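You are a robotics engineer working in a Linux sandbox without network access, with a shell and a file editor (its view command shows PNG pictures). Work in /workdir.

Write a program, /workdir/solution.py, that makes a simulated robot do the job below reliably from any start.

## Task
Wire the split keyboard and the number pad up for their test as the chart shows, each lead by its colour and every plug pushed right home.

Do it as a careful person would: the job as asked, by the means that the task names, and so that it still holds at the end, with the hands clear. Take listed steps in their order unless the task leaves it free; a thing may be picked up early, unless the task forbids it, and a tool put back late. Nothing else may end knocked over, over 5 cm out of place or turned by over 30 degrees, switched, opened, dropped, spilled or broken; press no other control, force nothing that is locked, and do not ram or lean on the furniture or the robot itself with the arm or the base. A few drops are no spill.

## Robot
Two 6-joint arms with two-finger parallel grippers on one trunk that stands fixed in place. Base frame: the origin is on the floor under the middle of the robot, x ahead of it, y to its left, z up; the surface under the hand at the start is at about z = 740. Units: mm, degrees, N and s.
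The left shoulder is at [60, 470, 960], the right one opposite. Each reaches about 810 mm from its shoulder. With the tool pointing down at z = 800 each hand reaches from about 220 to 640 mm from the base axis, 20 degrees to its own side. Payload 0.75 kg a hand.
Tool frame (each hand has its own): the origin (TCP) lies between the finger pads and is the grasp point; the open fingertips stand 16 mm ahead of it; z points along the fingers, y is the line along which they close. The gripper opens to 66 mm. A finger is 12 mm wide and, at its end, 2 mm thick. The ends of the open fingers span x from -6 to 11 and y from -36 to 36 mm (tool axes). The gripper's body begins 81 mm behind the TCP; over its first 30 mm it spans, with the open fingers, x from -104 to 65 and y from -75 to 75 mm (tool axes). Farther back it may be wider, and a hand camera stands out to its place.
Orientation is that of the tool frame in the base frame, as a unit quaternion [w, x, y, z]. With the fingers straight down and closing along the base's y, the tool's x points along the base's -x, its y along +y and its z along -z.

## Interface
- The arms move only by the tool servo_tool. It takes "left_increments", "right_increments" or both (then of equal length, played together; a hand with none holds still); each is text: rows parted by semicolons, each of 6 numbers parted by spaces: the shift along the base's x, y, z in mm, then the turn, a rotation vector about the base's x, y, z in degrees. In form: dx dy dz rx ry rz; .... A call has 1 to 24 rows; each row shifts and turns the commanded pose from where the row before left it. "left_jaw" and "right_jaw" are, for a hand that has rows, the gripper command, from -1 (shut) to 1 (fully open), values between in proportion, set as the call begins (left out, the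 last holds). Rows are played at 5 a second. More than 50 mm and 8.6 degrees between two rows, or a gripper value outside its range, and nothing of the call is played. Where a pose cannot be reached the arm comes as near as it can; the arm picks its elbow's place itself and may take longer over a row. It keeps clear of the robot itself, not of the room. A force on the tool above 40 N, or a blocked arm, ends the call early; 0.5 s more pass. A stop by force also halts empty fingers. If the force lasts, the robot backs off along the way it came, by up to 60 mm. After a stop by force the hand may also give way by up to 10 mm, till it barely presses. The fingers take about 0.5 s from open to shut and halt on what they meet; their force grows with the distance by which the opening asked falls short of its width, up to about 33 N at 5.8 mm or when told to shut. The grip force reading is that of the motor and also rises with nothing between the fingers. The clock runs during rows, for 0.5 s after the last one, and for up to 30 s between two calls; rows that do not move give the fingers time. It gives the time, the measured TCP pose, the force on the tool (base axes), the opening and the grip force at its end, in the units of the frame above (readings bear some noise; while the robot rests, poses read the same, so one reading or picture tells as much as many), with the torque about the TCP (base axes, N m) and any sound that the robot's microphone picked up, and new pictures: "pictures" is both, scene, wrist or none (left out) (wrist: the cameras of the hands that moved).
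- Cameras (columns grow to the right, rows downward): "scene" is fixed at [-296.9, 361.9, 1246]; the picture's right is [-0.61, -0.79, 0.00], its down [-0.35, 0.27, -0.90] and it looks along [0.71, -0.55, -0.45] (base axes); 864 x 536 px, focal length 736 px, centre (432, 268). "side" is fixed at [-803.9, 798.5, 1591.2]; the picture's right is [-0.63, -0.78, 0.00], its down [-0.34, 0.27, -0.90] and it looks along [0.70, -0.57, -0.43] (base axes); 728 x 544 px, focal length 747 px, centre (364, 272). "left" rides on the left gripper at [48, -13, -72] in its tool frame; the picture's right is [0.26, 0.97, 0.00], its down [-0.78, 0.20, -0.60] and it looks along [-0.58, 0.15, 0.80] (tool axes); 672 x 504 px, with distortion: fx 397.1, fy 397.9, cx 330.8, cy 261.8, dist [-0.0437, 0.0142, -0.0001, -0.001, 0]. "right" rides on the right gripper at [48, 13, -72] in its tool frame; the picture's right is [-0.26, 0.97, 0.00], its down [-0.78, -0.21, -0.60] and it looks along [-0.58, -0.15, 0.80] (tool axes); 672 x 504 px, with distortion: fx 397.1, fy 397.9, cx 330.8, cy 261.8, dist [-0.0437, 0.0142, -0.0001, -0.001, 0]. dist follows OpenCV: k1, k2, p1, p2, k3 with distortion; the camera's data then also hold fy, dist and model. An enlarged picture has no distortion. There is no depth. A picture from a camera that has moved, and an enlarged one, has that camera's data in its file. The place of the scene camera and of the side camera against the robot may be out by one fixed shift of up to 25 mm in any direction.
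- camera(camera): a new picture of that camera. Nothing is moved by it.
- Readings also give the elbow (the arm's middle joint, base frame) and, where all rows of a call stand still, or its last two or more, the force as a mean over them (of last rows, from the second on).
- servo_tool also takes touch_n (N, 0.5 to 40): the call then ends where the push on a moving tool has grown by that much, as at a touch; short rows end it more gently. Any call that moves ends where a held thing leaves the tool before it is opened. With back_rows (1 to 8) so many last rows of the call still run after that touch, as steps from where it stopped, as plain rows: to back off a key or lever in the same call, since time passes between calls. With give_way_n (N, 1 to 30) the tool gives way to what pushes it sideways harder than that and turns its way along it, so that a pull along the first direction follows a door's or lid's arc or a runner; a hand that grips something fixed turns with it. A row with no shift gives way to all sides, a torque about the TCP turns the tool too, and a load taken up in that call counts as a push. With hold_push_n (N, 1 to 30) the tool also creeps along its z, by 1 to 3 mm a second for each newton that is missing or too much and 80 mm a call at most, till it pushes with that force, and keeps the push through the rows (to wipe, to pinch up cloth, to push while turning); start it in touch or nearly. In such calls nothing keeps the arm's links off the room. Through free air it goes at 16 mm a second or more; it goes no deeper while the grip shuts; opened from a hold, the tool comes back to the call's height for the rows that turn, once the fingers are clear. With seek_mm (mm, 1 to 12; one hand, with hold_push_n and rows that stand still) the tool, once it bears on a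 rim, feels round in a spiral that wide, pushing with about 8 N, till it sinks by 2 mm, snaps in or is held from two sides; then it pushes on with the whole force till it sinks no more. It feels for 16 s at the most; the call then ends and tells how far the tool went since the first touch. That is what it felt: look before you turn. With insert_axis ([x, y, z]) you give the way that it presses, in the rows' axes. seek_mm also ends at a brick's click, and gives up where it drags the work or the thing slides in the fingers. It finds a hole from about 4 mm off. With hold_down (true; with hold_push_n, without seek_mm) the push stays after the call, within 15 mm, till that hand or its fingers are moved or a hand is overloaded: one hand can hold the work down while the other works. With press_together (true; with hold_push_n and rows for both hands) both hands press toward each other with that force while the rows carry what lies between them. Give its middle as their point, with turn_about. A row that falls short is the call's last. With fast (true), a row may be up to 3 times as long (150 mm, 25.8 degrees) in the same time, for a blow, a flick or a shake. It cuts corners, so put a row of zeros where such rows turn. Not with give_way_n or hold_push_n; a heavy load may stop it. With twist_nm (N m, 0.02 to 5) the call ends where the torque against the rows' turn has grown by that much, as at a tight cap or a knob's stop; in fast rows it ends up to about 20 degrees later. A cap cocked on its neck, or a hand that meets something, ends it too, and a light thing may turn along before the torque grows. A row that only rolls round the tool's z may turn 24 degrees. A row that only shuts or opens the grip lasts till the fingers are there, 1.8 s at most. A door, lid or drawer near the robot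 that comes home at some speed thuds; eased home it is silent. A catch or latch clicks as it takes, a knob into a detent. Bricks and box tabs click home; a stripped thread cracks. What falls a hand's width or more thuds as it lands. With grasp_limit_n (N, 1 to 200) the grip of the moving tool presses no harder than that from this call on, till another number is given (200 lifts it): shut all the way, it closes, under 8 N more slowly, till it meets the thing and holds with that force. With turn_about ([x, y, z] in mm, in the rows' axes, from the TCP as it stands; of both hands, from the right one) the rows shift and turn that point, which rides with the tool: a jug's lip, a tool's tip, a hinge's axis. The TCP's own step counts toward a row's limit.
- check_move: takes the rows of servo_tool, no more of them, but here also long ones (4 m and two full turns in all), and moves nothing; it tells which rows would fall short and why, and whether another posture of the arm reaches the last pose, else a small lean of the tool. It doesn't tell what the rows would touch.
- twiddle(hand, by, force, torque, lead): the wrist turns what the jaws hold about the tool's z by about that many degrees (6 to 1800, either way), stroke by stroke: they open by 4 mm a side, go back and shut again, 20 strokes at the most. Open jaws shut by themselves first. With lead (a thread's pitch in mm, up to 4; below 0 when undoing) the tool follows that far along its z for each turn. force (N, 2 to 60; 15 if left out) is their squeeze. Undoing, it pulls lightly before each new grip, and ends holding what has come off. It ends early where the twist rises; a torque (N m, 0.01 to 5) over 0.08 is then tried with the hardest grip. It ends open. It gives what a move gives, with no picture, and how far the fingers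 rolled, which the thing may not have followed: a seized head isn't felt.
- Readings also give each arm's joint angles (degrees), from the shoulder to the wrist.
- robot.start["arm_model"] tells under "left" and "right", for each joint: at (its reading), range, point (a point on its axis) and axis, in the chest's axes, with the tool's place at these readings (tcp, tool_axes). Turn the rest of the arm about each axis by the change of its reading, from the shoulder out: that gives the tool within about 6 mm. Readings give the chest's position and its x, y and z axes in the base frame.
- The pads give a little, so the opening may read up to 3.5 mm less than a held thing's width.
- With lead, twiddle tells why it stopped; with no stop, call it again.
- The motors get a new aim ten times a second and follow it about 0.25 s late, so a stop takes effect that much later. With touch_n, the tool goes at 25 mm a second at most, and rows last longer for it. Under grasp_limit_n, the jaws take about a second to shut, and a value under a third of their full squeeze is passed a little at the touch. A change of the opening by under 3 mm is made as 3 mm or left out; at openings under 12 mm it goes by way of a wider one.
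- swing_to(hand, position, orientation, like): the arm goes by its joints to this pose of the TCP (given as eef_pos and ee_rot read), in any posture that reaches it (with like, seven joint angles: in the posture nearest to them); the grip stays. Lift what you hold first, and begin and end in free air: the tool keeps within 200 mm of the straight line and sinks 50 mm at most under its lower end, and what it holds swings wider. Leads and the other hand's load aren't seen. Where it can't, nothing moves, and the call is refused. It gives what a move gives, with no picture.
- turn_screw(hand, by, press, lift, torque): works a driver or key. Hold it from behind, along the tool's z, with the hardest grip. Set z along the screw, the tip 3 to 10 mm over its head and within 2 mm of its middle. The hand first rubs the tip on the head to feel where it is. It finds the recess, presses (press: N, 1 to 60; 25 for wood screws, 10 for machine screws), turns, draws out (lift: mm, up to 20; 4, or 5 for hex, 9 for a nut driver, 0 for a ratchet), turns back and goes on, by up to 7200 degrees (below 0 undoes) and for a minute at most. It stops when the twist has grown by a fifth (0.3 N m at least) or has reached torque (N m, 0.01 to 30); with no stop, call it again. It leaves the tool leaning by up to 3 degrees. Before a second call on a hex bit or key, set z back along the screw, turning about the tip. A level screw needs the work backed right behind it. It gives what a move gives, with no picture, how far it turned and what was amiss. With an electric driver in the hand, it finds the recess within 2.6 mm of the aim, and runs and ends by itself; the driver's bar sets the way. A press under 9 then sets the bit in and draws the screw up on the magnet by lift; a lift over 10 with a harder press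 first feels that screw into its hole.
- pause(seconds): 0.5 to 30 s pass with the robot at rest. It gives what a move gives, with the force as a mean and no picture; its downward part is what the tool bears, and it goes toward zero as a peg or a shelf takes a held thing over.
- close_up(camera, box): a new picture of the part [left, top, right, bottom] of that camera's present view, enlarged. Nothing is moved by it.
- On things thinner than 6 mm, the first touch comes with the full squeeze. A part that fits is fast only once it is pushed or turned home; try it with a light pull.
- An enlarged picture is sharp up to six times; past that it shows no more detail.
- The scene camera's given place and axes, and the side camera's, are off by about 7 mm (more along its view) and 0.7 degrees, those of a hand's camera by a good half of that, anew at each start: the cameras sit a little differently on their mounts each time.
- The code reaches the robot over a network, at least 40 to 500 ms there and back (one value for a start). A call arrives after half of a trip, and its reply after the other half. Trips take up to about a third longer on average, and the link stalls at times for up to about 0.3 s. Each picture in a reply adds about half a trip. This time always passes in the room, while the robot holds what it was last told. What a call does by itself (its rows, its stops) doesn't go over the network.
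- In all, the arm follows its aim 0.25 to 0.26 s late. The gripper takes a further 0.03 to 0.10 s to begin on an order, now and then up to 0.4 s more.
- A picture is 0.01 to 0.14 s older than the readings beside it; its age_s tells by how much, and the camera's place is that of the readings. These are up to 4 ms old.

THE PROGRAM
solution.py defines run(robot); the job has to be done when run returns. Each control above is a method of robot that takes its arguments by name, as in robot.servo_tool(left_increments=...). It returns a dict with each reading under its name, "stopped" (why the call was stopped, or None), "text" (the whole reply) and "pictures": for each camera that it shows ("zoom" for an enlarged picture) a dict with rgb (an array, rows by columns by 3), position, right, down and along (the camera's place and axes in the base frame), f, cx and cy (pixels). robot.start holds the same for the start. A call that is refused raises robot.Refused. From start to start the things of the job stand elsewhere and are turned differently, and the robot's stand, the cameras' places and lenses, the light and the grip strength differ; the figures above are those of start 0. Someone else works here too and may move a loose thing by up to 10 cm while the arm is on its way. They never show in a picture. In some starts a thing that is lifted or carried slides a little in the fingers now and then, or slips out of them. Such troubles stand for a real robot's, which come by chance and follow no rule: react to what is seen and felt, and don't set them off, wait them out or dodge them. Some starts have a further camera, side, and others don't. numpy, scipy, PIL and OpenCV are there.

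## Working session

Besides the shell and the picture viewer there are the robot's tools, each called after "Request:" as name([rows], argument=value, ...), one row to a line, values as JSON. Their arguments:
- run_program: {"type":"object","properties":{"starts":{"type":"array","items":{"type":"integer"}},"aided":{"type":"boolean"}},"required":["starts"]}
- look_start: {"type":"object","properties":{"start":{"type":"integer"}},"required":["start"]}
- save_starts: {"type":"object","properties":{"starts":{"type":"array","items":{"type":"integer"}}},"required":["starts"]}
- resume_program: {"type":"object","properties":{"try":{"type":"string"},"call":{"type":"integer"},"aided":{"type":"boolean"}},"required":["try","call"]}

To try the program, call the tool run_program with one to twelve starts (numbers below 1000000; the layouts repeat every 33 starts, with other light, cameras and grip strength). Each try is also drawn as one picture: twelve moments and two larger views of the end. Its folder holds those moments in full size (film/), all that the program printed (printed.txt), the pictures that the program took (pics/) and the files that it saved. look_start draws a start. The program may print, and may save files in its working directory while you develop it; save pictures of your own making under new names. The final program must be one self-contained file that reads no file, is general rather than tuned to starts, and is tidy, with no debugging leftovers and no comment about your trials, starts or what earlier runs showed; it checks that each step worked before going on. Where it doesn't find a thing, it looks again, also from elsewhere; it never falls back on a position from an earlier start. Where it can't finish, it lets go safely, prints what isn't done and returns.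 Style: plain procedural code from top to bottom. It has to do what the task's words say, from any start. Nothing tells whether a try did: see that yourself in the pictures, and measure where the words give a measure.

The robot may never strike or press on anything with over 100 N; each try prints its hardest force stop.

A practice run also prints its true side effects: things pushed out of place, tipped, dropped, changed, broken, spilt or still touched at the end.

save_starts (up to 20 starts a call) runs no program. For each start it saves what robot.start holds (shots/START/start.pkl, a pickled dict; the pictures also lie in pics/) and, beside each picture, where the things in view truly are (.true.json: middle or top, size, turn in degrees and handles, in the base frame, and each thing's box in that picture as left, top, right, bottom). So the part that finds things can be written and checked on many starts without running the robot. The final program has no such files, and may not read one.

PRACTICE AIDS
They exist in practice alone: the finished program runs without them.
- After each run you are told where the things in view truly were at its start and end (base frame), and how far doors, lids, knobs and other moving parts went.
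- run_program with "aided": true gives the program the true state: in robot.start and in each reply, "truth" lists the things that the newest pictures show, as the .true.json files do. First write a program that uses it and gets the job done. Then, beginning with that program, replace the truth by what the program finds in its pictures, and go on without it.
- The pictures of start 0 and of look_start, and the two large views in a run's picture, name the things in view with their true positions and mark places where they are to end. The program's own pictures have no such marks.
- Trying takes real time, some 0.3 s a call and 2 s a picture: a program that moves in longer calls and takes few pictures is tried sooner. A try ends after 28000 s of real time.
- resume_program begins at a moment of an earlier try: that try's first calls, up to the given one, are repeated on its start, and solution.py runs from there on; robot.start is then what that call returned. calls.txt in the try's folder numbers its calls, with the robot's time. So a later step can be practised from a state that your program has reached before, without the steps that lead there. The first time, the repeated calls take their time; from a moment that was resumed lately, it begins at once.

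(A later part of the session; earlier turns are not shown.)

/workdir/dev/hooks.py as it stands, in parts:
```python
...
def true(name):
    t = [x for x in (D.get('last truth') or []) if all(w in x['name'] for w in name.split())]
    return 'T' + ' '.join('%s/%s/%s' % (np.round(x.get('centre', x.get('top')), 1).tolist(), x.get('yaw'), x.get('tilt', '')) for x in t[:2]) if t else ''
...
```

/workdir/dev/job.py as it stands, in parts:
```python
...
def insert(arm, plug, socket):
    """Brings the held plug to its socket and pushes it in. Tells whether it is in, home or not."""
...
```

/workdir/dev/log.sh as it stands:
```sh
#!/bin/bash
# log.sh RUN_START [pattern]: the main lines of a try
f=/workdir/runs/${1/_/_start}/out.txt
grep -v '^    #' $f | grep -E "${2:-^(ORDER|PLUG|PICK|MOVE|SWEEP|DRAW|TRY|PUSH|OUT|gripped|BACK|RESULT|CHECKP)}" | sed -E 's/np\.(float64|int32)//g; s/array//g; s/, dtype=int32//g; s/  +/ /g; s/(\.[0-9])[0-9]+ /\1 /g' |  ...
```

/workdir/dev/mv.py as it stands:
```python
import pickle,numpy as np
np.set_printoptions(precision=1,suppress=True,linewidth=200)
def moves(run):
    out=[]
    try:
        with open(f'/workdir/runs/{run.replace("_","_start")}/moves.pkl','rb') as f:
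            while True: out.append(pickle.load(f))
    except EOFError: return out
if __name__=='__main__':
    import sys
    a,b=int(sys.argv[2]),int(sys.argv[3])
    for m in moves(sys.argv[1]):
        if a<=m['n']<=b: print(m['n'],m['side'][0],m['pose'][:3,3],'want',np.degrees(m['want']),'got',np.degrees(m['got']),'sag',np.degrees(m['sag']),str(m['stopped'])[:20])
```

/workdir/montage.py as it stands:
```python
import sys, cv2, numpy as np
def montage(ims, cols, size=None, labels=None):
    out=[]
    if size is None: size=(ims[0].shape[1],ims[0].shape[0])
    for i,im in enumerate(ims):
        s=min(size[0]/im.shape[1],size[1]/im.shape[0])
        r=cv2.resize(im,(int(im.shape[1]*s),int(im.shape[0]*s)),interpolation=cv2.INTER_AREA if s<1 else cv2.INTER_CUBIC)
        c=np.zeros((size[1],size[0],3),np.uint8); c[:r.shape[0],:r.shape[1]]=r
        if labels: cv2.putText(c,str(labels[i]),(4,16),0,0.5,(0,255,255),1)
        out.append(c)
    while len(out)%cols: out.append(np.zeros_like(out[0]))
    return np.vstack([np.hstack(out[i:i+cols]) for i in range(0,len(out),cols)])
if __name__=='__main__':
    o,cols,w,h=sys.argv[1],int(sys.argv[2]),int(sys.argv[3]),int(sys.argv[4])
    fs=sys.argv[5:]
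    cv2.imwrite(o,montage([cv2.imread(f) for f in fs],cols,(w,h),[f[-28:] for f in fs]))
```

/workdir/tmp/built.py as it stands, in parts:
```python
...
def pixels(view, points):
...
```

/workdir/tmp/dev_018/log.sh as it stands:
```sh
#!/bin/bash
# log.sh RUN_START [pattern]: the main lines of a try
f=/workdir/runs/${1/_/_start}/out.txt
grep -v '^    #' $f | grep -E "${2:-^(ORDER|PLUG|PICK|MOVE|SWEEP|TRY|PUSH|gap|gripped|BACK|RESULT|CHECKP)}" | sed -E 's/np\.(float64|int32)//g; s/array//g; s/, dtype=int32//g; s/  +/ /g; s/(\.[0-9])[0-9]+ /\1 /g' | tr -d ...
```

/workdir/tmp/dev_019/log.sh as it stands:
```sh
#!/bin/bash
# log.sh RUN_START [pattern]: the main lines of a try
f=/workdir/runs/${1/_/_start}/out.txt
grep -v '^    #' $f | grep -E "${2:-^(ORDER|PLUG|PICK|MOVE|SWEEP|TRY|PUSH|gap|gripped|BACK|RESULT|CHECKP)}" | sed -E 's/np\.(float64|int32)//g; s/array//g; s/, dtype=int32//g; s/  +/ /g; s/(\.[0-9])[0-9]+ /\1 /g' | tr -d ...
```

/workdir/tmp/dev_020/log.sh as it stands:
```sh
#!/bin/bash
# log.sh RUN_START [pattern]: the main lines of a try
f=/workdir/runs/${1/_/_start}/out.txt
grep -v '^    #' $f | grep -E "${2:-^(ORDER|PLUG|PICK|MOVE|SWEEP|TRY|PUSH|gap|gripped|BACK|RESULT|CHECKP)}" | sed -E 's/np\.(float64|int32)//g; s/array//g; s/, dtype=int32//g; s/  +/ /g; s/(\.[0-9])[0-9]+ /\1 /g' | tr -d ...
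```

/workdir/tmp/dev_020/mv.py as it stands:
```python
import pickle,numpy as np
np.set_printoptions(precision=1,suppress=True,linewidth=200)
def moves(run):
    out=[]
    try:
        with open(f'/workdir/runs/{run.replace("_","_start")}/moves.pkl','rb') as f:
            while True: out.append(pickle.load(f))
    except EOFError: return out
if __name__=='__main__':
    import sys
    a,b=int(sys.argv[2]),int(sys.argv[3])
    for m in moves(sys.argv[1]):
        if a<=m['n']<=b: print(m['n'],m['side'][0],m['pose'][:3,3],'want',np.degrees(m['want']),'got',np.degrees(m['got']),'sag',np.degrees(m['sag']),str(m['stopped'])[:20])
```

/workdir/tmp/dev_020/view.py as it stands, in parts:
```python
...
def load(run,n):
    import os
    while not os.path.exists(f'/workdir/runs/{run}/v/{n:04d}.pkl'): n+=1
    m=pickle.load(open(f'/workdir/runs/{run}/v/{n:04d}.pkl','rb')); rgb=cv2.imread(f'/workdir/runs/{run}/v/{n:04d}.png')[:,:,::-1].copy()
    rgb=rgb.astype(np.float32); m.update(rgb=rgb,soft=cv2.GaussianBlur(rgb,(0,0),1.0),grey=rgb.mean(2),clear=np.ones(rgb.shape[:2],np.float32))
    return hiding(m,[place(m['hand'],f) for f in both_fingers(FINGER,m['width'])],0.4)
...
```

```bash
cd /workdir; for s in 4:804 6:610 12:548; do sed -n "/CHECKPOINT ${s#*:}/,\$p" runs/023_start${s%:*}/out.txt | sed -E 's/  +/ /g; s/np\.(float64|int32)//g; s/array//g; s/, dtype=int32//g' | grep -E '^(down on| fit| #)' | cut -c1-130 | sed -n 3,8p; done; grep 'stopped in' runs/023_start4/out.txt | cut -c1-110| sed -E 's/  +/ /g'; python dev/view.py 023_4:809,811 023_6:615,617 023_12:553,555 2>/dev/null; sed -n 30,50p dev/view.py
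```

```text
down on blue [ 454.01 -231.92 742.68] 130 [(0.45, ([-16, 4]))]
 fit blue wide usb [ 432.8 -214.3 749.78 3.04 -0.16 100.04] 0.34 [0.28]
 #811 r 6 at [ 321.4 -154.52 1003.85] aim [-0.06 -4.94 7.57] F [6. 6. 0.] w 65.70 t1219/1154
 #813 r 6 at [ 323.43 -337.73 1001.26] aim [-0.55 -5.95 1.8 ] F [6. 4. 1.] w 65.70 t1222/1156
 #815 r 6 at [ 322.03 -155.01 995.23] aim [ 2.78 -0.61 2.89] F [-6. -7. -3.] w 65.70 t1224/1158
 #817 r 6 at [ 323.81 -337.62 1005.05] aim [-1.55 -5.82 2.09] F [5. 6. 2.] w 65.70 t1227/1160
 #615 r 9 at [ 338.71 -185.73 881.17] aim [ 3.01 7.2 -2.2 ] F [1. 1. 4.] w 65.90 t997/927
down on blue [ 342.82 -185.69 743.63] 130 [(0.52, ([2, 0]))]
 fit blue wide usb [ 341.59 -176.99 716.48 -2.1 -6.15 118.79] 0.27 [0.27]
 #618 r 5 at [ 318.37 -110.89 992.02] aim [ 2.95 11.17 8.32] F [-4. -6. -4.] w 65.90 t1001/930
 #620 r 6 at [ 313.31 -290.8 1008.99] aim [4.08 3.66 0.71] F [6. 6. 2.] w 65.90 t1004/932
 #622 r 6 at [ 316.62 -109.09 995.68] aim [ 4.84 10.79 4.83] F [-5. -9. -4.] w 65.90 t1006/934
 #553 r 9 at [ 284.28 -184.65 883.41] aim [-5.73 -3.55 -0.19] F [1. 0. 4.] w 65.70 hardest press of base, trunk or arm so far: 121
down on blue [ 292.22 -182.94 743.53] 130 [(0.59, ([16, -7]))]
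 fit blue wide usb [ 314.84 -180.13 714.41 -2.47 -1.5 89.39] 0.29 [0.28]
 #556 r 5 at [ 274.89 -108.4 999.78] aim [-3.73 -1.2 5.7 ] F [-6. -9. -3.] w 65.70 hardest press of base, trunk or arm so far: 121
 #558 r 6 at [ 274.89 -287.23 1002.99] aim [-6.76 -6.84 2.98] F [6. 5. 2.] w 65.70 hardest press of base, trunk or arm so far: 121
 #560 r 6 at [ 271.59 -107.69 996.71] aim [-2.91 -1.77 5.36] F [-4. -8. -4.] w 65.70 hardest press of base, trunk or arm so far: 1
 #209 r 21 at [ 495.95 -454.37 818.17] aim [-0.85 -3.13 0.53] F [-4. 1. 1.] w 45.00 stopped in row 21 
 #211 r 2 at [ 498.75 -453.08 783.25] aim [-0.85 -2.82 0.45] F [-3. 0. 3.] w 18.00 stopped in row 2 (r
 #213 r 8 at [ 499.46 -452.63 782.78] aim [-0.86 -2.77 0.42] F [-6. 0. 4.] w 18.00 stopped in row 3 (r
 #224 r 2 at [ 498.2 -454.61 780.34] aim [-0.8 -2.79 0.46] F [-5. 0. 6.] w 18.60 stopped in row 2 (r
 #226 r 8 at [ 499.33 -454.21 779.69] aim [-0.83 -2.69 0.41] F [-5. -1. 6.] w 18.60 stopped in row 3 (r
 #237 r 2 at [ 497.7 -454.55 778.95] aim [-0.8 -2.75 0.45] F [-5. 0. 6.] w 18.00 stopped in row 2 (r
 #239 r 8 at [ 497.55 -454.3 778.99] aim [-0.85 -2.7 0.41] F [-5. 0. 4.] w 18.00 stopped in row 2 (r
 #250 r 2 at [ 496.32 -455.3 779.74] aim [-0.82 -2.8 0.46] F [-2. -1. 2.] w 18.60 stopped in row 2 (r
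 #252 r 8 at [ 498.66 -454.28 778.32] aim [-0.86 -2.62 0.38] F [-6. -0. 5.] w 18.60 stopped in row 3 (r
 #970 l 2 at [502.91 60.39 793.9 ] aim [-1.91 -4.19 -0.5 ] F [ 3. -4. 3.] w 9.60 stopped in row 2 (left 
 #1008 r 8 at [496.54 -8.86 786.18] aim [ 3.26 -3.44 2.62] F [3. 3. 0.] w 13.90 stopped in row 6 (right 
 #1010 r 5 at [496.24 -8.56 786.38] aim [ 3.26 -3.44 2.62] F [ 2. 2. -0.] w 13.90 stopped in row 5 (rig
        if tag=='points':
            for c in d['points']: cv2.circle(im,tuple(np.int32(pixels(v,c))),3,(255,0,255),-1)
    return im[::-1,::-1]
if __name__=='__main__':
    ims=[];lab=[];rest=[]
    for a in sys.argv[1:]:
        if ':' not in a: rest.append(a); continue
        run,ns=a.split(':'); run=run.replace('_','_start'); ms=marks(run)
        for n in ns.split(','):
            v=load(run,int(n.rstrip('p'))); ims.append(overlay(v,[] if n.endswith('p') else ms)); lab.append(a.split(':')[0]+' '+str(v['n']))
    cols=int(rest[0]) if rest else 3; w=int(rest[1]) if len(rest)>1 else 500
    cv2.imwrite('/workdir/tmp/m.png',montage(ims,cols,(w,w*3//4),lab))
```

```bash
cd /workdir; for f in runs/0[12]*/out.txt; do grep -H 'hardest press' $f | sed -E 's/  +/ /g' | awk '{match($0,/hardest press.*/); s=substr($0,RSTART); sub(/ t[0-9]+\/[0-9]+$/,"",s); if(s!=last){print substr($0,1,260); last=s}}'; done; grep -B12 -m1 'hardest press' runs/023_start12/out.txt | sed -E 's/  +/ /g' | cut -c1-200
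```

```text
runs/023_start12/out.txt: #197 r 8 at [ 192.63 -433.91 940.5 ] aim [-2.83 -3.39 -0.1 ] F [ 9. 1. -2.] w 65.90 right hand out of reach, approached as far as the arm can: row 5 (row 5: the arm would meet the robot's body; short by 37.0 mm and 5.0 degrees) the ri
runs/023_start12/out.txt: #199 r 5 at [ 282.14 -467.8 993.96] aim [-2.52 -3.59 2.95] F [-6. 1. -4.] w 65.90 the right upper arm leant on something, up to 19 N hardest press of base, trunk or arm so far: 121 N t244/256
 #185 r 5 at [ 271.05 -105.69 999.48] aim [ 0.64 -2.63 0.93] F [-5. -7. -2.] w 65.90 t225/240
overview -10 120 [[(-0.04, np.int32(475), np.int32(-175)), (-0.04, np.int32(209), np.int32(-217)), (-0.03, np.int32(475), np.int32(-209)), (-0.02, np.int32(477), np.int32(-209)), (-0.01, np.int32(477)
 #187 r 9 at [ 211.08 -375.12 884.07] aim [-4.68 -5.17 -5.62] F [1. 2. 4.] w 65.90 t228/243
down on black [ 215. -375. 745.93] 55 []
 #189 r 9 at [ 273.92 -107.98 999.69] aim [-1.41 -1.03 2.53] F [ -5. -10. -4.] w 65.90 t231/245
overview 0 120 [[(-0.04, np.int32(475), np.int32(-175)), (-0.04, np.int32(209), np.int32(-217)), (-0.03, np.int32(475), np.int32(-209)), (-0.03, np.int32(489), np.int32(-133)), (-0.02, np.int32(393), 
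 #191 r 5 at [ 272.69 -107.52 1000.18] aim [-0.09 -3.34 2.63] F [-7. -8. -3.] w 65.90 t233/247
overview -24 120 [[(-0.04, np.int32(475), np.int32(-175)), (-0.04, np.int32(209), np.int32(-217)), (-0.03, np.int32(475), np.int32(-209)), (-0.03, np.int32(489), np.int32(-133)), (-0.02, np.int32(393)
 #193 r 10 at [ 279.78 -472. 1002.93] aim [-5.03 -2.41 -3.83] F [6. 1. 4.] w 65.90 t236/250
 #194 l 7 at [273.84 69.39 998.42] aim [-2.87 -7.7 0.42] F [-6. 10. -4.] w 65.90 t238/251
overview -10 300 [[(-0.04, np.int32(475), np.int32(-175)), (-0.04, np.int32(209), np.int32(-217)), (-0.03, np.int32(475), np.int32(-209)), (-0.03, np.int32(489), np.int32(-133)), (-0.02, np.int32(393)
 #196 l 7 at [ 280.12 331.09 1003.39] aim [ 0.67 -3.46 -5.87] F [ 5. -4. 3.] w 65.90 t241/254
 #197 r 8 at [ 192.63 -433.91 940.5 ] aim [-2.83 -3.39 -0.1 ] F [ 9. 1. -2.] w 65.90 right hand out of reach, approached as far as the arm can: row 5 (row 5: the arm would meet the robot's body; short
```

View /workdir/tmp/m.png

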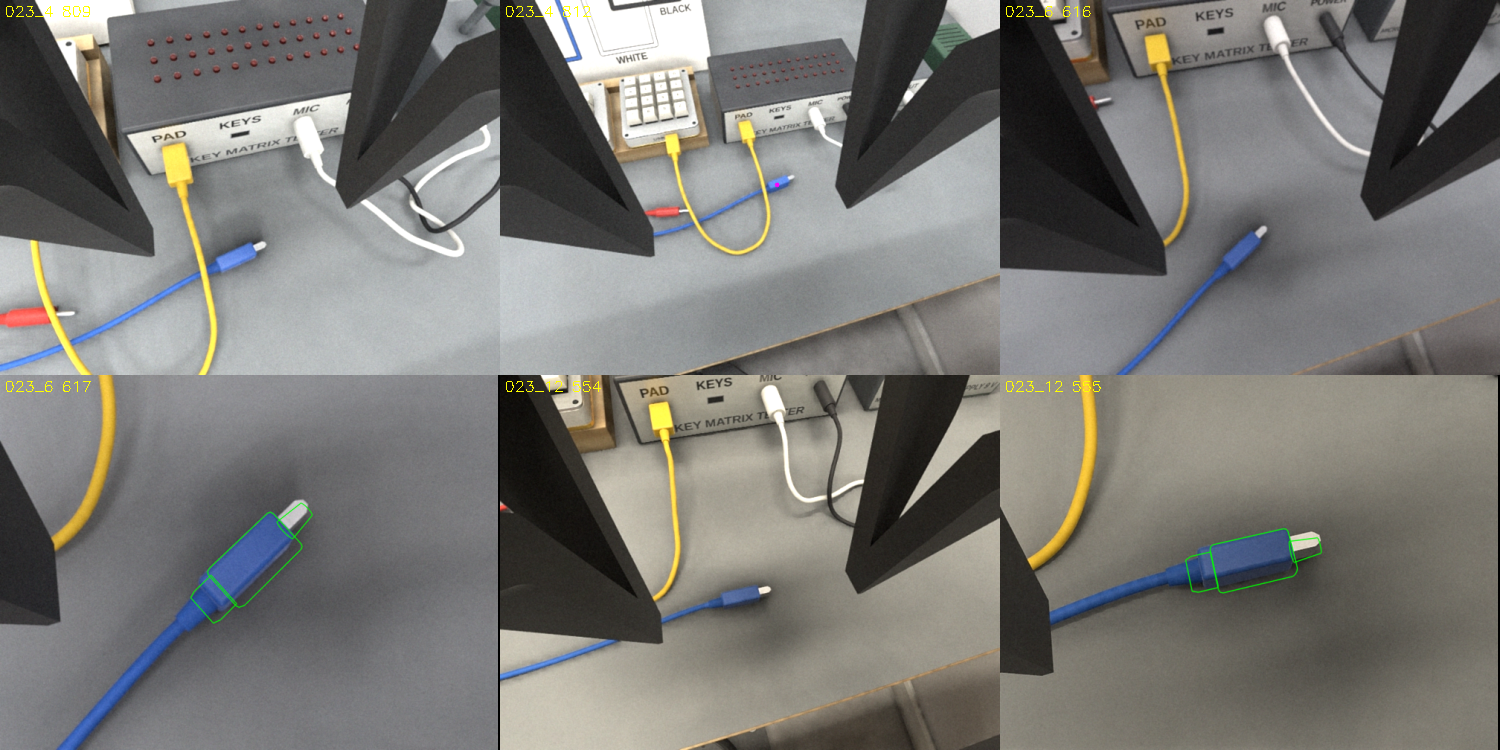

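```bash
cd /workdir; grep -A4 -m1 'hardest press' runs/023_start12/out.txt | sed -E 's/  +/ /g' | cut -c1-700; grep -l -E 'leant|meet the robot' runs/*/out.txt; grep -h -E 'leant|meet the robot' runs/02*/out.txt | sed -E 's/  +/ /g' | cut -c1-330; python dev/mv.py 023_12 186 200 | cut -c1-130; sed -n '/^CHECKPOINT/,/#197/p' runs/023_start12/out.txt | head -0; grep -E '^(down on|   fit|PLUG|ORDER)' runs/023_start12/out.txt | sed -E 's/  +/ /g; s/np\.(float64|int32)//g; s/array//g; s/, dtype=int32//g' | cut -c1-140 | head -48
```

```text
 #197 r 8 at [ 192.63 -433.91 940.5 ] aim [-2.83 -3.39 -0.1 ] F [ 9. 1. -2.] w 65.90 right hand out of reach, approached as far as the arm can: row 5 (row 5: the arm would meet the robot's body; short by 37.0 mm and 5.0 degrees) the right upper arm leant on something, up to 121 N hardest press of base, trunk or arm so far: 121 N stopped in row 5 (right hand): the arm was blocked (upper arm on something outside); the commanded pose is now the measured one t243/255
down on black [ 187. -351. 745.93] 55 []
 #199 r 5 at [ 282.14 -467.8 993.96] aim [-2.52 -3.59 2.95] F [-6. 1. -4.] w 65.90 the right upper arm leant on something, up to 19 N hardest press of base, trunk or arm so far: 121 N t244/256
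 #200 l 7 at [273.28 69.14 997.06] aim [-2.66 -5.79 -0.19] F [-4. 9. -3.] w 65.90 hardest press of base, trunk or arm so far: 121 N t246/257
overview 0 300 [[(-0.04, np.int32(475), np.int32(-175)), (-0.04, np.int32(209), np.int32(-217)), (-0.03, np.int32(475), np.int32(-209)), (-0.03, np.int32(489), np.int32(-133)), (-0.02, np.int32(393), np.int32(-207)), (-0.02, np.int32(393), np.int32(-209)), (-0.02, np.int32(477), np.int32(-209)), (-0.01, np.int32(477), np.int32(-189)), (-0.01, np.int32(507), np.int32(-137)), (-0.01, np.int32(451), np.int32(115)), (-0.0, np.int32(497), np.int32(207)), (0.02, np.int32(517), np.int32(-137)), (0.03, np.int32(513), np.int32(-137)), (0.03, np.int32(187), np.int32(-229)), (0.04, np.int32(447), np.int32(221)), (0.04, np.int32(531), np.int32(-61)), (0.05, np.int32(533), np.int32(-35)), (0.06, np.int32
runs/006_start1/out.txt
runs/006_start26/out.txt
runs/016_start30/out.txt
runs/023_start12/out.txt
 #197 r 8 at [ 192.63 -433.91 940.5 ] aim [-2.83 -3.39 -0.1 ] F [ 9. 1. -2.] w 65.90 right hand out of reach, approached as far as the arm can: row 5 (row 5: the arm would meet the robot's body; short by 37.0 mm and 5.0 degrees) the right upper arm leant on something, up to 121 N hardest press of base, trunk or arm so far: 121 N
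 #199 r 5 at [ 282.14 -467.8 993.96] aim [-2.52 -3.59 2.95] F [-6. 1. -4.] w 65.90 the right upper arm leant on something, up to 19 N hardest press of base, trunk or arm so far: 121 N t244/256
187 r [ 211.1 -375.1  884.1] want [ 25.2 -13.3 142.1   7.   65.1  21.4] got [ 25.1 -12.9 141.9   7.   65.   21.4] sag [ -46.5  -65
189 r [ 273.9 -108.   999.7] want [59.5 12.4 85.3  0.  82.3 59.5] got [59.4 12.4 85.4 -0.  82.  59.5] sag [ -94.   -55.9 -316.7   
191 r [ 272.7 -107.5 1000.2] want [50.9 22.2 74.1 18.7 98.9 51.3] got [50.8 22.2 74.1 19.2 99.  51.4] sag [ -69.3  -73.4 -327.5   
193 r [ 279.8 -472.  1002.9] want [ -0.  -25.4 126.3   0.   79.1  -0.1] got [ -0.5 -26.3 126.4  -0.1  78.9  -0.5] sag [ -61.    42
194 l [273.8  69.4 998.4] want [58.1 22.4 71.1  8.5 91.9 57.9] got [58.2 23.3 70.   8.6 92.5 58.2] sag [  12.    91.7 -526.9   -1.
196 l [ 280.1  331.1 1003.4] want [ 32.5 -17.3 119.7   0.   77.6  32.5] got [ 32.3 -17.8 119.5  -0.   77.9  32.2] sag [   3.9   30
197 r [ 192.6 -433.9  940.5] want [117.9 -29.4 159.3 -28.4  67.8 132.9] got [ 31.2 -49.7 152.2 -11.7  69.3  48.6] sag [ -61.    42
199 r [ 282.1 -467.8  994. ] want [ -0.  -25.4 126.3   0.   79.1  -0.1] got [  0.8 -23.8 126.3  -0.3  78.8   1.1] sag [-170.9  -83
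200 l [273.3  69.1 997.1] want [61.8 18.7 76.2  0.  85.2 61.8] got [61.9 19.6 75.4  0.2 85.5 61.6] sag [  -3.7  202.8 -553.8   -1.
down on yellow [447. 255. 744.45] 55 [(0.79, ([5, 3]))]
 fit yellow narrow usb [457.93 272.28 742.8 -1.51 1.68 70.1 ] 0.73 [0.56, 0.52, 0.41]
down on red [385. 247. 745.43] 55 [(0.84, ([5, 2]))]
 fit red small jack [388.09 263.95 745.01 -2.56 0.85 94.98] 0.81 [0.6]
down on red [385. 247. 745.43] 55 [(0.86, ([3, 4]))]
down on red [433. -51. 745.43] 55 [(0.87, ([-1, 1])), (0.41, ([-3, 23]))]
 fit red small jack [433.63 -63.69 744.76 0.31 0.11 -86.46] 0.76 [0.55]
down on blue [295. 149. 744.45] 55 [(0.91, ([3, 1]))]
 fit blue narrow usb [299.09 164.05 744.59 0.43 2. 89.29] 0.92 [0.71, 0.63, 0.54]
down on yellow [343. -53. 744.95] 55 [(0.89, ([-3, -1]))]
 fit yellow wide usb [ 336.68 -65.44 743.95 -0.57 -1.17 -110.64] 0.87 [0.73, 0.57, 0.45]
down on black [ 369. -131. 745.93] 55 [(0.58, ([-1, 1])), (0.53, ([ 5, -27])), (0.37, ([ 7, -43]))]
 fit black power [ 366.28 -115.16 748.54 2.82 4.24 98.81] 0.82 [0.55]
down on white [ 403. -233. 747.41] 55 [(0.85, ([-1, 1]))]
 fit white large jack [ 400.09 -218.52 748.69 -1.34 1.89 98.01] 0.70 [0.54]
down on blue [ 293. -333. 744.95] 55 [(0.98, ([-1, 1]))]
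 fit blue wide usb [ 291.83 -345.66 743.88 0.31 -2.61 -91.56] 0.74 [0.72, 0.6, 0.58]
down on black [ 423. -481. 745.93] 55 [(0.55, ([1, 1])), (0.45, ([-3, 29])), (0.41, ([-7, 47])), (0.4, ([ 31, -35]))]
 fit black power [ 426.1 -492.63 745.96 -10.17 12.44 -79.85] 0.85 [0.57]
down on white [ 449. -545. 747.41] 55 [(0.87, ([-1, 2]))]
 fit white large jack [ 450.77 -556.7 749. -3.7 -1.52 -82.33] 0.77 [0.56]
ORDER [('black', 'supply', None), ('black', 'tester', None), ('white', 'tester', -86), ('white', 'microphone', None), ('yellow', 'tester', N
down on black [ 423.84 -478.83 746.62] 130 [(0.62, ([0, 0])), (0.47, ([-4, 27])), (0.45, ([ 79, -26])), (0.44, ([65, 51])), (0.43, ([-6, 43]
 fit black power [ 425.69 -492.69 747.73 -8.09 10.69 -79.94] 0.85 [0.56]
PLUG black power [ 425.69 -492.69 747.73 -8.09 10.69 -79.94] supply room 49.71
 fit black power [ 425.52 -493.41 746.36 -5.95 -1.73 -80.6 ] 0.75 [0.74, 0.32]
down on black [ 340. -507.81 748.39] 130 [(0.73, ([-1, -3])), (0.51, ([-5, 24])), (0.47, ([101, -39])), (0.42, ([105, -63])), (0.39, ([ 99, 
 fit black power [ 337.96 -521.17 769.16 -3.65 -4.05 -79.97] 0.66 [0.62]
 fit black power [ 338.88 -497.29 737.16 0.78 1.53 -83.91] 0.21 [0.15]
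down on black [ 441. -547. 745.93] 50 [(0.4, ([ 6, -26]))]
 fit black power [ 442.15 -558.68 745.83 -1.02 1.63 101.56] 0.21 [0.2]
down on black [ 213. -499. 745.93] 55 []
down on black [ 487. -431. 745.93] 55 [(0.5, ([-1, -1])), (0.47, ([13, 41])), (0.42, ([33, -5])), (0.37, ([ 1, -35]))]
 fit black power [ 467.53 -430.03 761.51 -2.15 -0.26 175.59] 0.33 [0.32]
 fit black power [ 491.75 -407.43 765.09 0.84 -1.01 -90.7 ] 0.29 [0.26]
 fit black power [ 519.35 -437.5 766.05 -0.45 1.02 -14.91] 0.17 [0.16]
down on black [ 477. -529. 745.93] 55 [(0.51, ([25, 39])), (0.44, ([11, -7])), (0.39, ([ 43, -11])), (0.37, ([-29, -45])), (0.37, ([-37, -11
 fit black power [ 490.89 -480.72 768.86 -1.73 3.6 88.6 ] 0.33 [0.31]
 fit black power [ 468.46 -532.75 757.11 -1.81 -1.4 171.98] 0.32 [0.31]
 fit black power [ 526.9 -543.66 753.41 -0.68 -0.17 -17.15] 0.15 [0.14]
down on black [ 215. -375. 745.93] 55 []
down on black [ 187. -351. 745.93] 55 []
down on black [ 489. -337. 745.93] 55 [(0.51, ([3, 5])), (0.36, ([31, 5])), (0.36, ([ -1, -31]))]
 fit black power [ 497.9 -331.52 761.09 -2.72 -1.44 -0.14] 0.32 [0.32]
 fit black power [ 531.33 -334.49 747.59 0.5 -0.93 -9.75] 0.16 [0.15]
 fit black power [ 465.65 -357.66 773.17 -5.42 0.46 152.12] 0.31 [0.3]
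down on black [ 209. -333. 745.93] 55 []
down on black [ 369. -165. 745.93] 55 [(0.58, ([-1, 1])), (0.55, ([ -3, -27])), (0.44, ([ 23, -43])), (0.37, ([ -5, -47]))]
```

```bash
cd /workdir; sed -n '/^CHECKPOINT 1[0-9][0-9] black supply/,/^down on black \[ 441/p' runs/023_start12/out.txt | sed -E 's/  +/ /g' | cut -c1-120 | grep -v overview | tail -32;  dev/log.sh 023_12 '^(PLUG|PICK|MOVE|SWEEP|DRAW|PUSH|gripped.*False|BACK|CHECKP|TRY)' 110 | head -14; cat > dev/d21.py <<'E'
import glob,pickle,numpy as np
for f in sorted(glob.glob('runs/02[0123]_start*/moves.pkl')):
    M=[]
    with open(f,'rb') as h:
        try:
            while 1: M.append(pickle.load(h))
        except EOFError: pass
    e=[(round(float(np.degrees(m['got'][1]))),m['side'][0],m['n'],*[int(x) for x in m['pose'][:3,3]]) for m in M]
    print(f.split('/')[1], sorted(e)[:2])
E
python dev/d21.py
```

```text
OUT None 0
 #135 r 6 at [ 415.93 -479.08 882.9 ] aim [ 1.51 -1. 0.04] F [-9. -0. -1.] w 65.90 t168/180
down on black [ 423.84 -478.83 746.62] 130 [(0.62, array([0, 0], dtype=int32)), (0.47, array([-4, 27], dtype=int32)), (0
 fit black power [ 425.69 -492.69 747.73 -8.09 10.69 -79.94] 0.85 [0.56]
PLUG black power [ 425.69 -492.69 747.73 -8.09 10.69 -79.94] supply room 49.71
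MOVE to [ 342.44 -521.59 748.39 0. 0. -79.98]
PICK right {'behind': 17.0, 'tilt': 5.0, 'lean': 0.0, 'turned': 0.0, 'width': 11.9, 'opening': 21.4, 'aside': -1.8, 'squ
 #138 r 18 at [ 420.69 -463.92 791.32] aim [-4.55 -1.98 -5.44] F [ 2. -1. 4.] w 44.90 t174/185
 fit black power [ 425.52 -493.41 746.36 -5.95 -1.73 -80.6 ] 0.75 [0.74, 0.32]
 #140 r 2 at [ 420.18 -477.76 772.25] aim [-3.74 -4.74 -4.96] F [ 3. -0. 3.] w 21.00 t175/186
 #141 r 7 at [ 420.95 -478.7 757.56] aim [ 3.38 -2.36 -7.63] F [-14. 0. 19.] w 19.70 t177/188
down [-0.16 -0.41 -1.68 -0.04 -0.04 -0.26]
 #142 r 2 at [ 420.05 -478.79 758.44] aim [ 3.05 -3.02 2.14] F [ 2. -0. 0.] w 20.40 t178/189
 #143 r 4 at [ 420.85 -478.69 758.75] aim [ 2.25 -3.12 1.83] F [ 1. -0. -0.] w 10.50 t180/191
gripped 10.50 True [-14.12 2.2 13.7 -3.07 0.36 0. ]
 #144 r 5 at [ 420.64 -477.87 824.72] aim [ 5.2 -4.48 6.15] F [-2. 1. -6.] w 10.50 t181/193
 #145 r 8 at [ 338.59 -505.26 774.35] aim [-3.64 -4.52 -5.42] F [2. 0. 4.] w 10.50 t184/195
 #146 r 5 at [ 340.77 -507.94 768.42] aim [ 2.73 -3.43 -3.51] F [-6. -1. 3.] w 10.50 t185/197
 #147 r 5 at [ 340.97 -507.26 763.84] aim [-5.03 -3.07 -6.27] F [2. 1. 2.] w 10.50 t187/199
 #148 r 3 at [ 340.76 -507.13 759.04] aim [-4.79 -2.97 -6.46] F [ 3. -0. 3.] w 10.50 t188/200
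 #149 r 3 at [ 341.35 -507.6 757.86] aim [ -5.5 -2.82 -10.28] F [-1. 0. 21.] w 10.50 t189/202
put -6 [ 1.57 -1.03 -1.2 ]
 #150 r 2 at [ 340.95 -508.16 760.63] aim [ 3.47 -3.22 -0.08] F [-0. 0. -4.] w 10.50 t190/203
 #151 r 2 at [ 339.85 -508.86 760.51] aim [ 2.72 -3.16 -1.44] F [-4. -0. -1.] w 10.50 t191/204
 #152 r 2 at [ 339.85 -508.86 760.61] aim [ 2.72 -3.16 -1.53] F [-3. -0. -1.] w 23.50 t193/205
 #153 r 6 at [ 339.26 -489.39 838.08] aim [ 4.14 -1.54 1.29] F [-1. -1. -6.] w 23.50 t194/206
 #154 r 17 at [ 334.24 -508.37 884.15] aim [-4.26 -1.75 -5.18] F [2. 0. 3.] w 65.90 t198/209
down on black [ 340. -507.81 748.39] 130 [(0.73, array([-1, -3], dtype=int32)), (0.51, array([-5, 24], dtype=int32)), (0
 fit black power [ 337.96 -521.17 769.16 -3.65 -4.05 -79.97] 0.66 [0.62]
 fit black power [ 338.88 -497.29 737.16 0.78 1.53 -83.91] 0.21 [0.15]
 #158 r 4 at [ 423.19 -544.62 884.82] aim [ 0.11 -6.45 -0.13] F [-8. 2. -0.] w 65.90 t201/214
down on black [ 441. -547. 745.93] 50 [(0.4, array([ 6, -26], dtype=int32))]
CHECKPOINT 131 black supply
PLUG black power [ 425.6 -492.6 747.7 -8.0 10.6 -79.94] supply room 49.71
MOVE to [ 342.4 -521.5 748.3 0. 0. -79.98]
PICK right {17.0, 5.0, 0.0, 0.0, 11.9, 21.4, -1.8, 5.9}
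CHECKPOINT 232 black tester
PLUG black power [ 371.8 -150.7 743.6 -2.1 9.1 78.72] tester room 103.90
PICK right {17.0, 20.0, 0.0, 0.0, 11.9, 24.9, 0.0, 0.0}
TRY power tester right 20 home True [9.4 0.7 1.38]
CHECKPOINT 272 white tester
PLUG white large jack [ 400.3 -218.4 750.0 0.4 -1.9 98.56] tester room 70.62
MOVE to [ 340. -193.8 749.7 0. 0. 90. ]
PICK right {17.0, -10.0, 0.0, 0.0, 14.8, 27.8, 0.0, 0.0}
PLUG white large jack [ 328.3 -188.0 747.9 -0.5 -0.4 106.22] tester room 140.87
PICK right {17.0, 20.0, 0.0, 0.0, 14.8, 27.8, 0.0, 0.0}
020_start0 [(-27, 'r', 353, 280, -468, 1008), (-27, 'r', 605, 280, -452, 1008)]
020_start30 [(-29, 'r', 89, 237, -472, 1009), (-26, 'r', 95, 279, -469, 1002)]
020_start4 [(-26, 'r', 14, 280, -466, 1007), (-26, 'r', 81, 278, -467, 1006)]
020_start9 [(-28, 'r', 727, 275, -473, 1012), (-27, 'r', 367, 277, -475, 1008)]
021_start0 [(-26, 'r', 14, 280, -469, 1003), (-26, 'r', 80, 281, -471, 1001)]
021_start1 [(-26, 'r', 14, 275, -468, 998), (-26, 'r', 84, 281, -469, 1003)]
021_start19 [(-26, 'r', 14, 275, -469, 998), (-26, 'r', 482, 280, -468, 1005)]
021_start5 [(-28, 'r', 74, 227, -469, 997), (-26, 'r', 14, 278, -468, 1001)]
022_start1 [(-27, 'r', 244, 275, -466, 1001), (-26, 'r', 14, 276, -467, 999)]
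022_start15 [(-26, 'r', 14, 274, -466, 999), (-26, 'r', 81, 280, -472, 1002)]
022_start16 [(-28, 'r', 136, 268, -464, 1002), (-26, 'r', 14, 277, -472, 1002)]
022_start19 [(-26, 'r', 14, 274, -469, 998), (-26, 'r', 449, 281, -470, 1003)]
022_start3 [(-26, 'r', 14, 280, -470, 1004), (-26, 'r', 96, 283, -474, 1006)]
022_start31 [(-26, 'r', 14, 277, -468, 1000), (-26, 'r', 375, 276, -471, 999)]
023_start11 [(-26, 'r', 14, 276, -466, 1002), (-26, 'r', 82, 281, -472, 1003)]
023_start12 [(-50, 'r', 197, 192, -433, 940), (-27, 'r', 163, 273, -468, 1000)]
023_start21 [(-26, 'r', 14, 283, -464, 1005), (-26, 'r', 88, 277, -465, 1000)]
023_start26 [(-27, 'r', 586, 274, -476, 1001), (-26, 'r', 16, 275, -470, 1002)]
023_start30 [(-29, 'r', 91, 226, -475, 999), (-26, 'r', 26, 278, -470, 998)]
023_start32 [(-27, 'r', 210, 276, -476, 1002), (-27, 'r', 844, 275, -469, 1000)]
023_start4 [(-26, 'r', 14, 276, -466, 999), (-26, 'r', 77, 281, -470, 1003)]
023_start6 [(-27, 'r', 455, 277, -470, 1005), (-26, 'r', 14, 277, -466, 1000)]
```

```bash
cd /workdir; python dev/view.py 023_12:155,156,156p 023_4:208,210,212 3 560; dev/log.sh 023_4 '^(ORDER|PLUG|PICK|MOVE|SWEEP|DRAW|PUSH|gripped.*False|BACK|CHECKP|TRY.*False|OUT [^N])' 110 | awk '/^CHECKP/{p=($3!="blue")} p' | grep -B1 -v CHECKP | grep -v '^--' | head -120
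```

```text
CHECKPOINT 202 black tester
PLUG black power [ 511.1 -488.2 747.8 7.4 -3.9 -76.05] tester room 14.02
MOVE to [ 403.3 -429.9 748.2 0. 0. -76.26]
PICK right {39.0, 5.0, 15.0, 0.0, 5.5, 18.5, 0.0, 0.0}
gripped 0.0 False [-35.8 -4.1 39.3 -1.7 2.4 -0.61]
PLUG black power [ 511.2 -488.1 748.1 6.5 -2.9 -75.96] tester room 14.00
MOVE to [ 403.3 -429.9 748.5 0. 0. -76.14]
PICK right {39.0, 5.0, 15.0, 0.0, 5.5, 18.5, 0.0, 0.0}
gripped 0.0 False [-34.1 -3.7 39.0 -13.8 0.7 0.86]
PLUG black power [ 510.9 -488.2 748.7 -3.7 4.4 -75.86] tester room 14.23
MOVE to [ 403.4 -449.9 749.0 0. 0. -75.87]
PICK right {39.0, 5.0, 15.0, 0.0, 5.5, 18.5, 0.0, 0.0}
gripped 0.0 False [-34.0 -3.5 39.9 -20.1 0.3 2.03]
PLUG black power [ 511.4 -488.2 747.8 8.1 -3.5 -75.88] tester room 13.79
MOVE to [ 403.3 -449.9 748.3 0. 0. -76.16]
PICK right {39.0, 5.0, 15.0, 0.0, 5.5, 18.5, 0.0, 0.0}
gripped 0.0 False [-31.3 -6.9 39.2 -9.1 -0.3 0.99]
PLUG black power [ 511.3 -488.2 748.2 7.9 -4.5 -76.09] tester room 13.82
SWEEP right 25 -1 behind 34 room 18.6 length 27.39
PLUG black power [ 483.0 -490.8 748.7 3.4 1.4 -77.23] tester room 41.88
MOVE to [ 403.0 -409.9 749.4 0. 0. -77.3 ]
PICK right {9.0, 20.0, 8.0, 0.0, 11.9, 23.9, 0.5, 1.4}
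PLUG black power [ 401.6 -409.6 748.2 10. -4.0 -72.67] tester room 124.39
PICK right {17.0, 20.0, 0.0, 0.0, 11.9, 24.9, 0.0, 0.0}
OUT -1.4 1.20
CHECKPOINT 326 black supply
PLUG black power [ 471.8 -121.2 741.1 7.4 -4.5 121.72] supply room 42.19
MOVE to [ 340. -242.3 739.3 0. 0. 90. ]
PICK right {17.0, 20.0, 0.0, 180.0, 11.9, 24.9, 0.0, 0.0}
PLUG black power [ 321.0 -236.6 748.0 -0.1 -1.7 136.55] supply room 190.57
PICK right {17.0, 20.0, 0.0, 0.0, 11.9, 24.9, 0.0, 0.0}
OUT -1.2 1.20
CHECKPOINT 449 white tester
PLUG white large jack [ 342.5 -399.9 748.6 -1.7 -3.9 175.17] tester room 165.36
MOVE to [ 340. -362.3 748.8 0. 0. 90. ]
PICK right {17.0, 5.0, 0.0, 180.0, 14.8, 27.8, 0.0, 0.0}
PLUG white large jack [ 331.6 -366.9 748.4 -0.2 0.6 110.46] tester room 185.28
PICK right {17.0, 20.0, 0.0, 0.0, 14.8, 27.8, 0.0, 0.0}
DRAW [ 342.6 -386.9 826.7 ] [ 342.2 -142.2 826.2 ] -134.29
OUT -0.5 1.20
CHECKPOINT 521 white microphone
PLUG white large jack [ 485.1 -425.7 751.3 3.0 3.1 -84.86] microphone room 37.91
MOVE to [ 386.2 -470.2 752.2 0. 0. -84.9 ]
PICK right {17.0, -10.0, 8.0, 0.0, 14.8, 27.8, 0.0, 0.0}
PLUG white large jack [ 377.6 -464.1 750.2 3.2 1.1 -113.87] microphone room 138.55
PICK right {17.0, 20.0, 0.0, 0.0, 14.8, 27.8, 0.0, 0.0}
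OUT -0.2 1.20
CHECKPOINT 583 yellow tester
PLUG yellow wide usb [ 381.7 -113.3 743.6 -1.4 1.1 -76.82] tester room 142.85
PICK right {17.0, 20.0, 0.0, 0.0, 16.0, 29.0, 0.0, 0.0}
OUT -0.7 1.20
CHECKPOINT 624 yellow number pad
PLUG yellow narrow usb [327.0 63.0 745.0 1.5 -0.6 106.79] number pad room 185.81
PICK right {17.0, 20.0, 0.0, 0.0, 15.0, 28.0, 0.0, 0.0}
OUT -0.5 1.20
CHECKPOINT 851 red right half
PLUG red small jack [494.0 217.0 745.1 -2.0 2.1 77.15] right half room 30.06
MOVE to [454.9 193.5 745.7 0. 0. 45. ]
PICK left {39.0, 20.0, -8.0, 0.0, 5.5, 18.5, 0.0, 0.0}
PLUG red small jack [455.3 194.7 744.0 -1.2 2.7 55.88] right half room 73.43
PICK left {17.0, 20.0, 0.0, 0.0, 10.9, 23.9, 0.0, 0.0}
DRAW [439.3 186.9 824.92] [437.9 360.6 829.31] 369.01
OUT -1.1 1.20
CHECKPOINT 916 red left half
PLUG red small jack [434.3 51.5 745.6 -1.3 -1.5 -83.54] left half room 84.08
MOVE to [409.9 53.7 745.2 0. 0. -45. ]
PICK left {17.0, 5.0, 0.0, 0.0, 10.9, 23.9, 0.0, 0.0}
PLUG red small jack [412.9 45.7 745.4 -1.1 -2.7 -52.15] left half room 112.51
PICK left {17.0, 30.0, 0.0, 0.0, 10.9, 23.9, 0.0, 0.0}
OUT -2.8 1.20
CHECKPOINT 976 black tester
OUT -1.2 -0.50
CHECKPOINT 980 black supply
OUT -1.1 -0.31
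CHECKPOINT 983 white tester
OUT -0.4 0.40
CHECKPOINT 986 white microphone
OUT -0.3 0.67
CHECKPOINT 989 yellow tester
OUT -0.6 0.20
CHECKPOINT 992 yellow number pad
OUT -0.5 0.38
CHECKPOINT 1065 red right half
OUT -1.1 -0.27
CHECKPOINT 1068 red left half
OUT -2.6 -1.93
CHECKPOINT 1071 black tester
OUT -1.0 -0.50
CHECKPOINT 1075 black supply
OUT -1.2 -0.31
CHECKPOINT 1078 white tester
OUT -0.2 0.40
CHECKPOINT 1081 white microphone
OUT -0.3 0.59
CHECKPOINT 1084 yellow tester
OUT -0.7 0.20
CHECKPOINT 1087 yellow number pad
OUT -0.6 0.38
CHECKPOINT 1140 red right half
OUT -1.0 -0.27
CHECKPOINT 1143 red left half
OUT -2.5 -1.93
CHECKPOINT 1146 black tester
OUT -1.2 -0.50
CHECKPOINT 1150 black supply
OUT -1.2 -0.31
CHECKPOINT 1153 white tester
OUT -0.2 0.40
CHECKPOINT 1156 white microphone
OUT -0.3 0.59
CHECKPOINT 1159 yellow tester
OUT -0.6 0.19
CHECKPOINT 1162 yellow number pad
OUT -0.6 0.21
CHECKPOINT 1215 red right half
OUT -1.0 -0.27
CHECKPOINT 1218 red left half
OUT -2.6 -1.93
```

View /workdir/tmp/m.png

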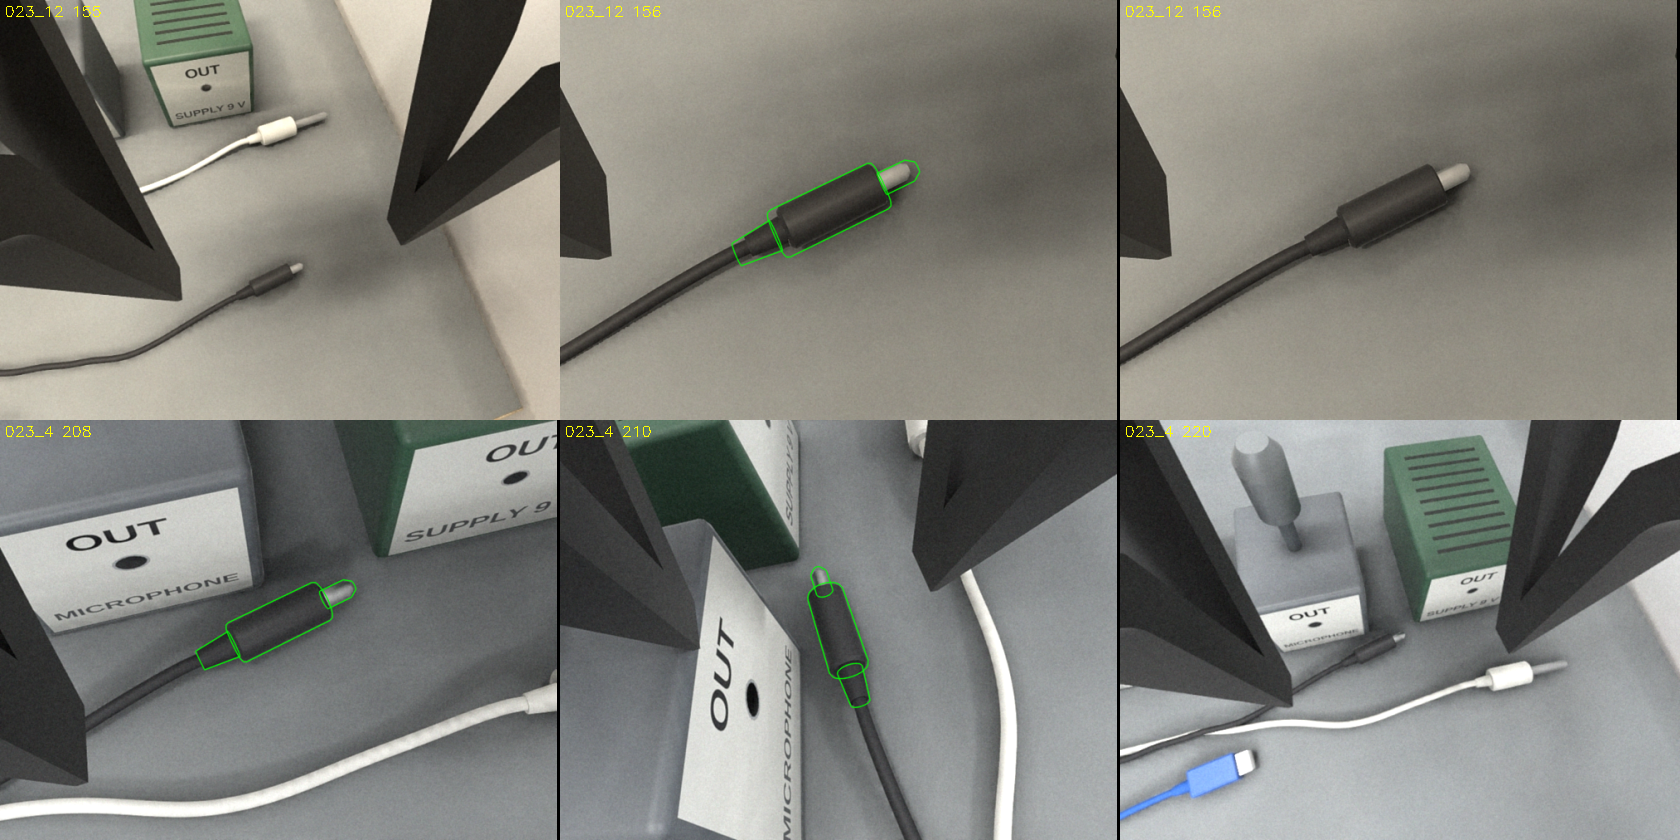

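```bash
cd /workdir; cat > dev/d22.py <<'E'
import sys; sys.argv=['x']; sys.path.insert(0,'/workdir/dev')
from view import *
import glob
run='023_start4'
job,_=pickle.load(open(sorted(glob.glob(f'runs/{run}/cp_*'))[0],'rb'))
s=[s for s in job['sockets'] if s['device']=='microphone'][0]; F=s['face']; print(F[:3,3])
ims=[];lab=[]
for n in (220,233,96,104,110):
    v=load(run,n); im=np.clip(v['rgb'][:,:,::-1]*1.4,0,255).astype(np.uint8).copy()
    for dx,c in ((20,(0,0,255)),(30,(0,255,0)),(40,(255,0,0))):
        for z in range(20,140,20):
            p=pixels(v,F[:3,3]+(dx,0,z)); cv2.circle(im,tuple(np.int32(p)),2+2*(z==100),c,-1)
    ims.append(im[::-1,::-1]); lab.append(str(v['n']))
cv2.imwrite('/workdir/tmp/m.png',montage(ims,3,(560,420),lab))
E
python dev/d22.py; python - <<'E'
import json,glob
f=sorted(glob.glob('/workdir/shots/4/pics/*scene*.true.json'))[0]
print([ (t['name'],t.get('centre',t.get('top')),t.get('size')) for t in json.load(open(f)) if 'plug' not in t['name'] and 'lead' not in t['name']])
E
```

```text
[ 522.86 -443.93  780.11]Traceback (most recent call last):
  File "<stdin>", line 3, in <module>
TypeError: string indices must be integers, not 'str'
```

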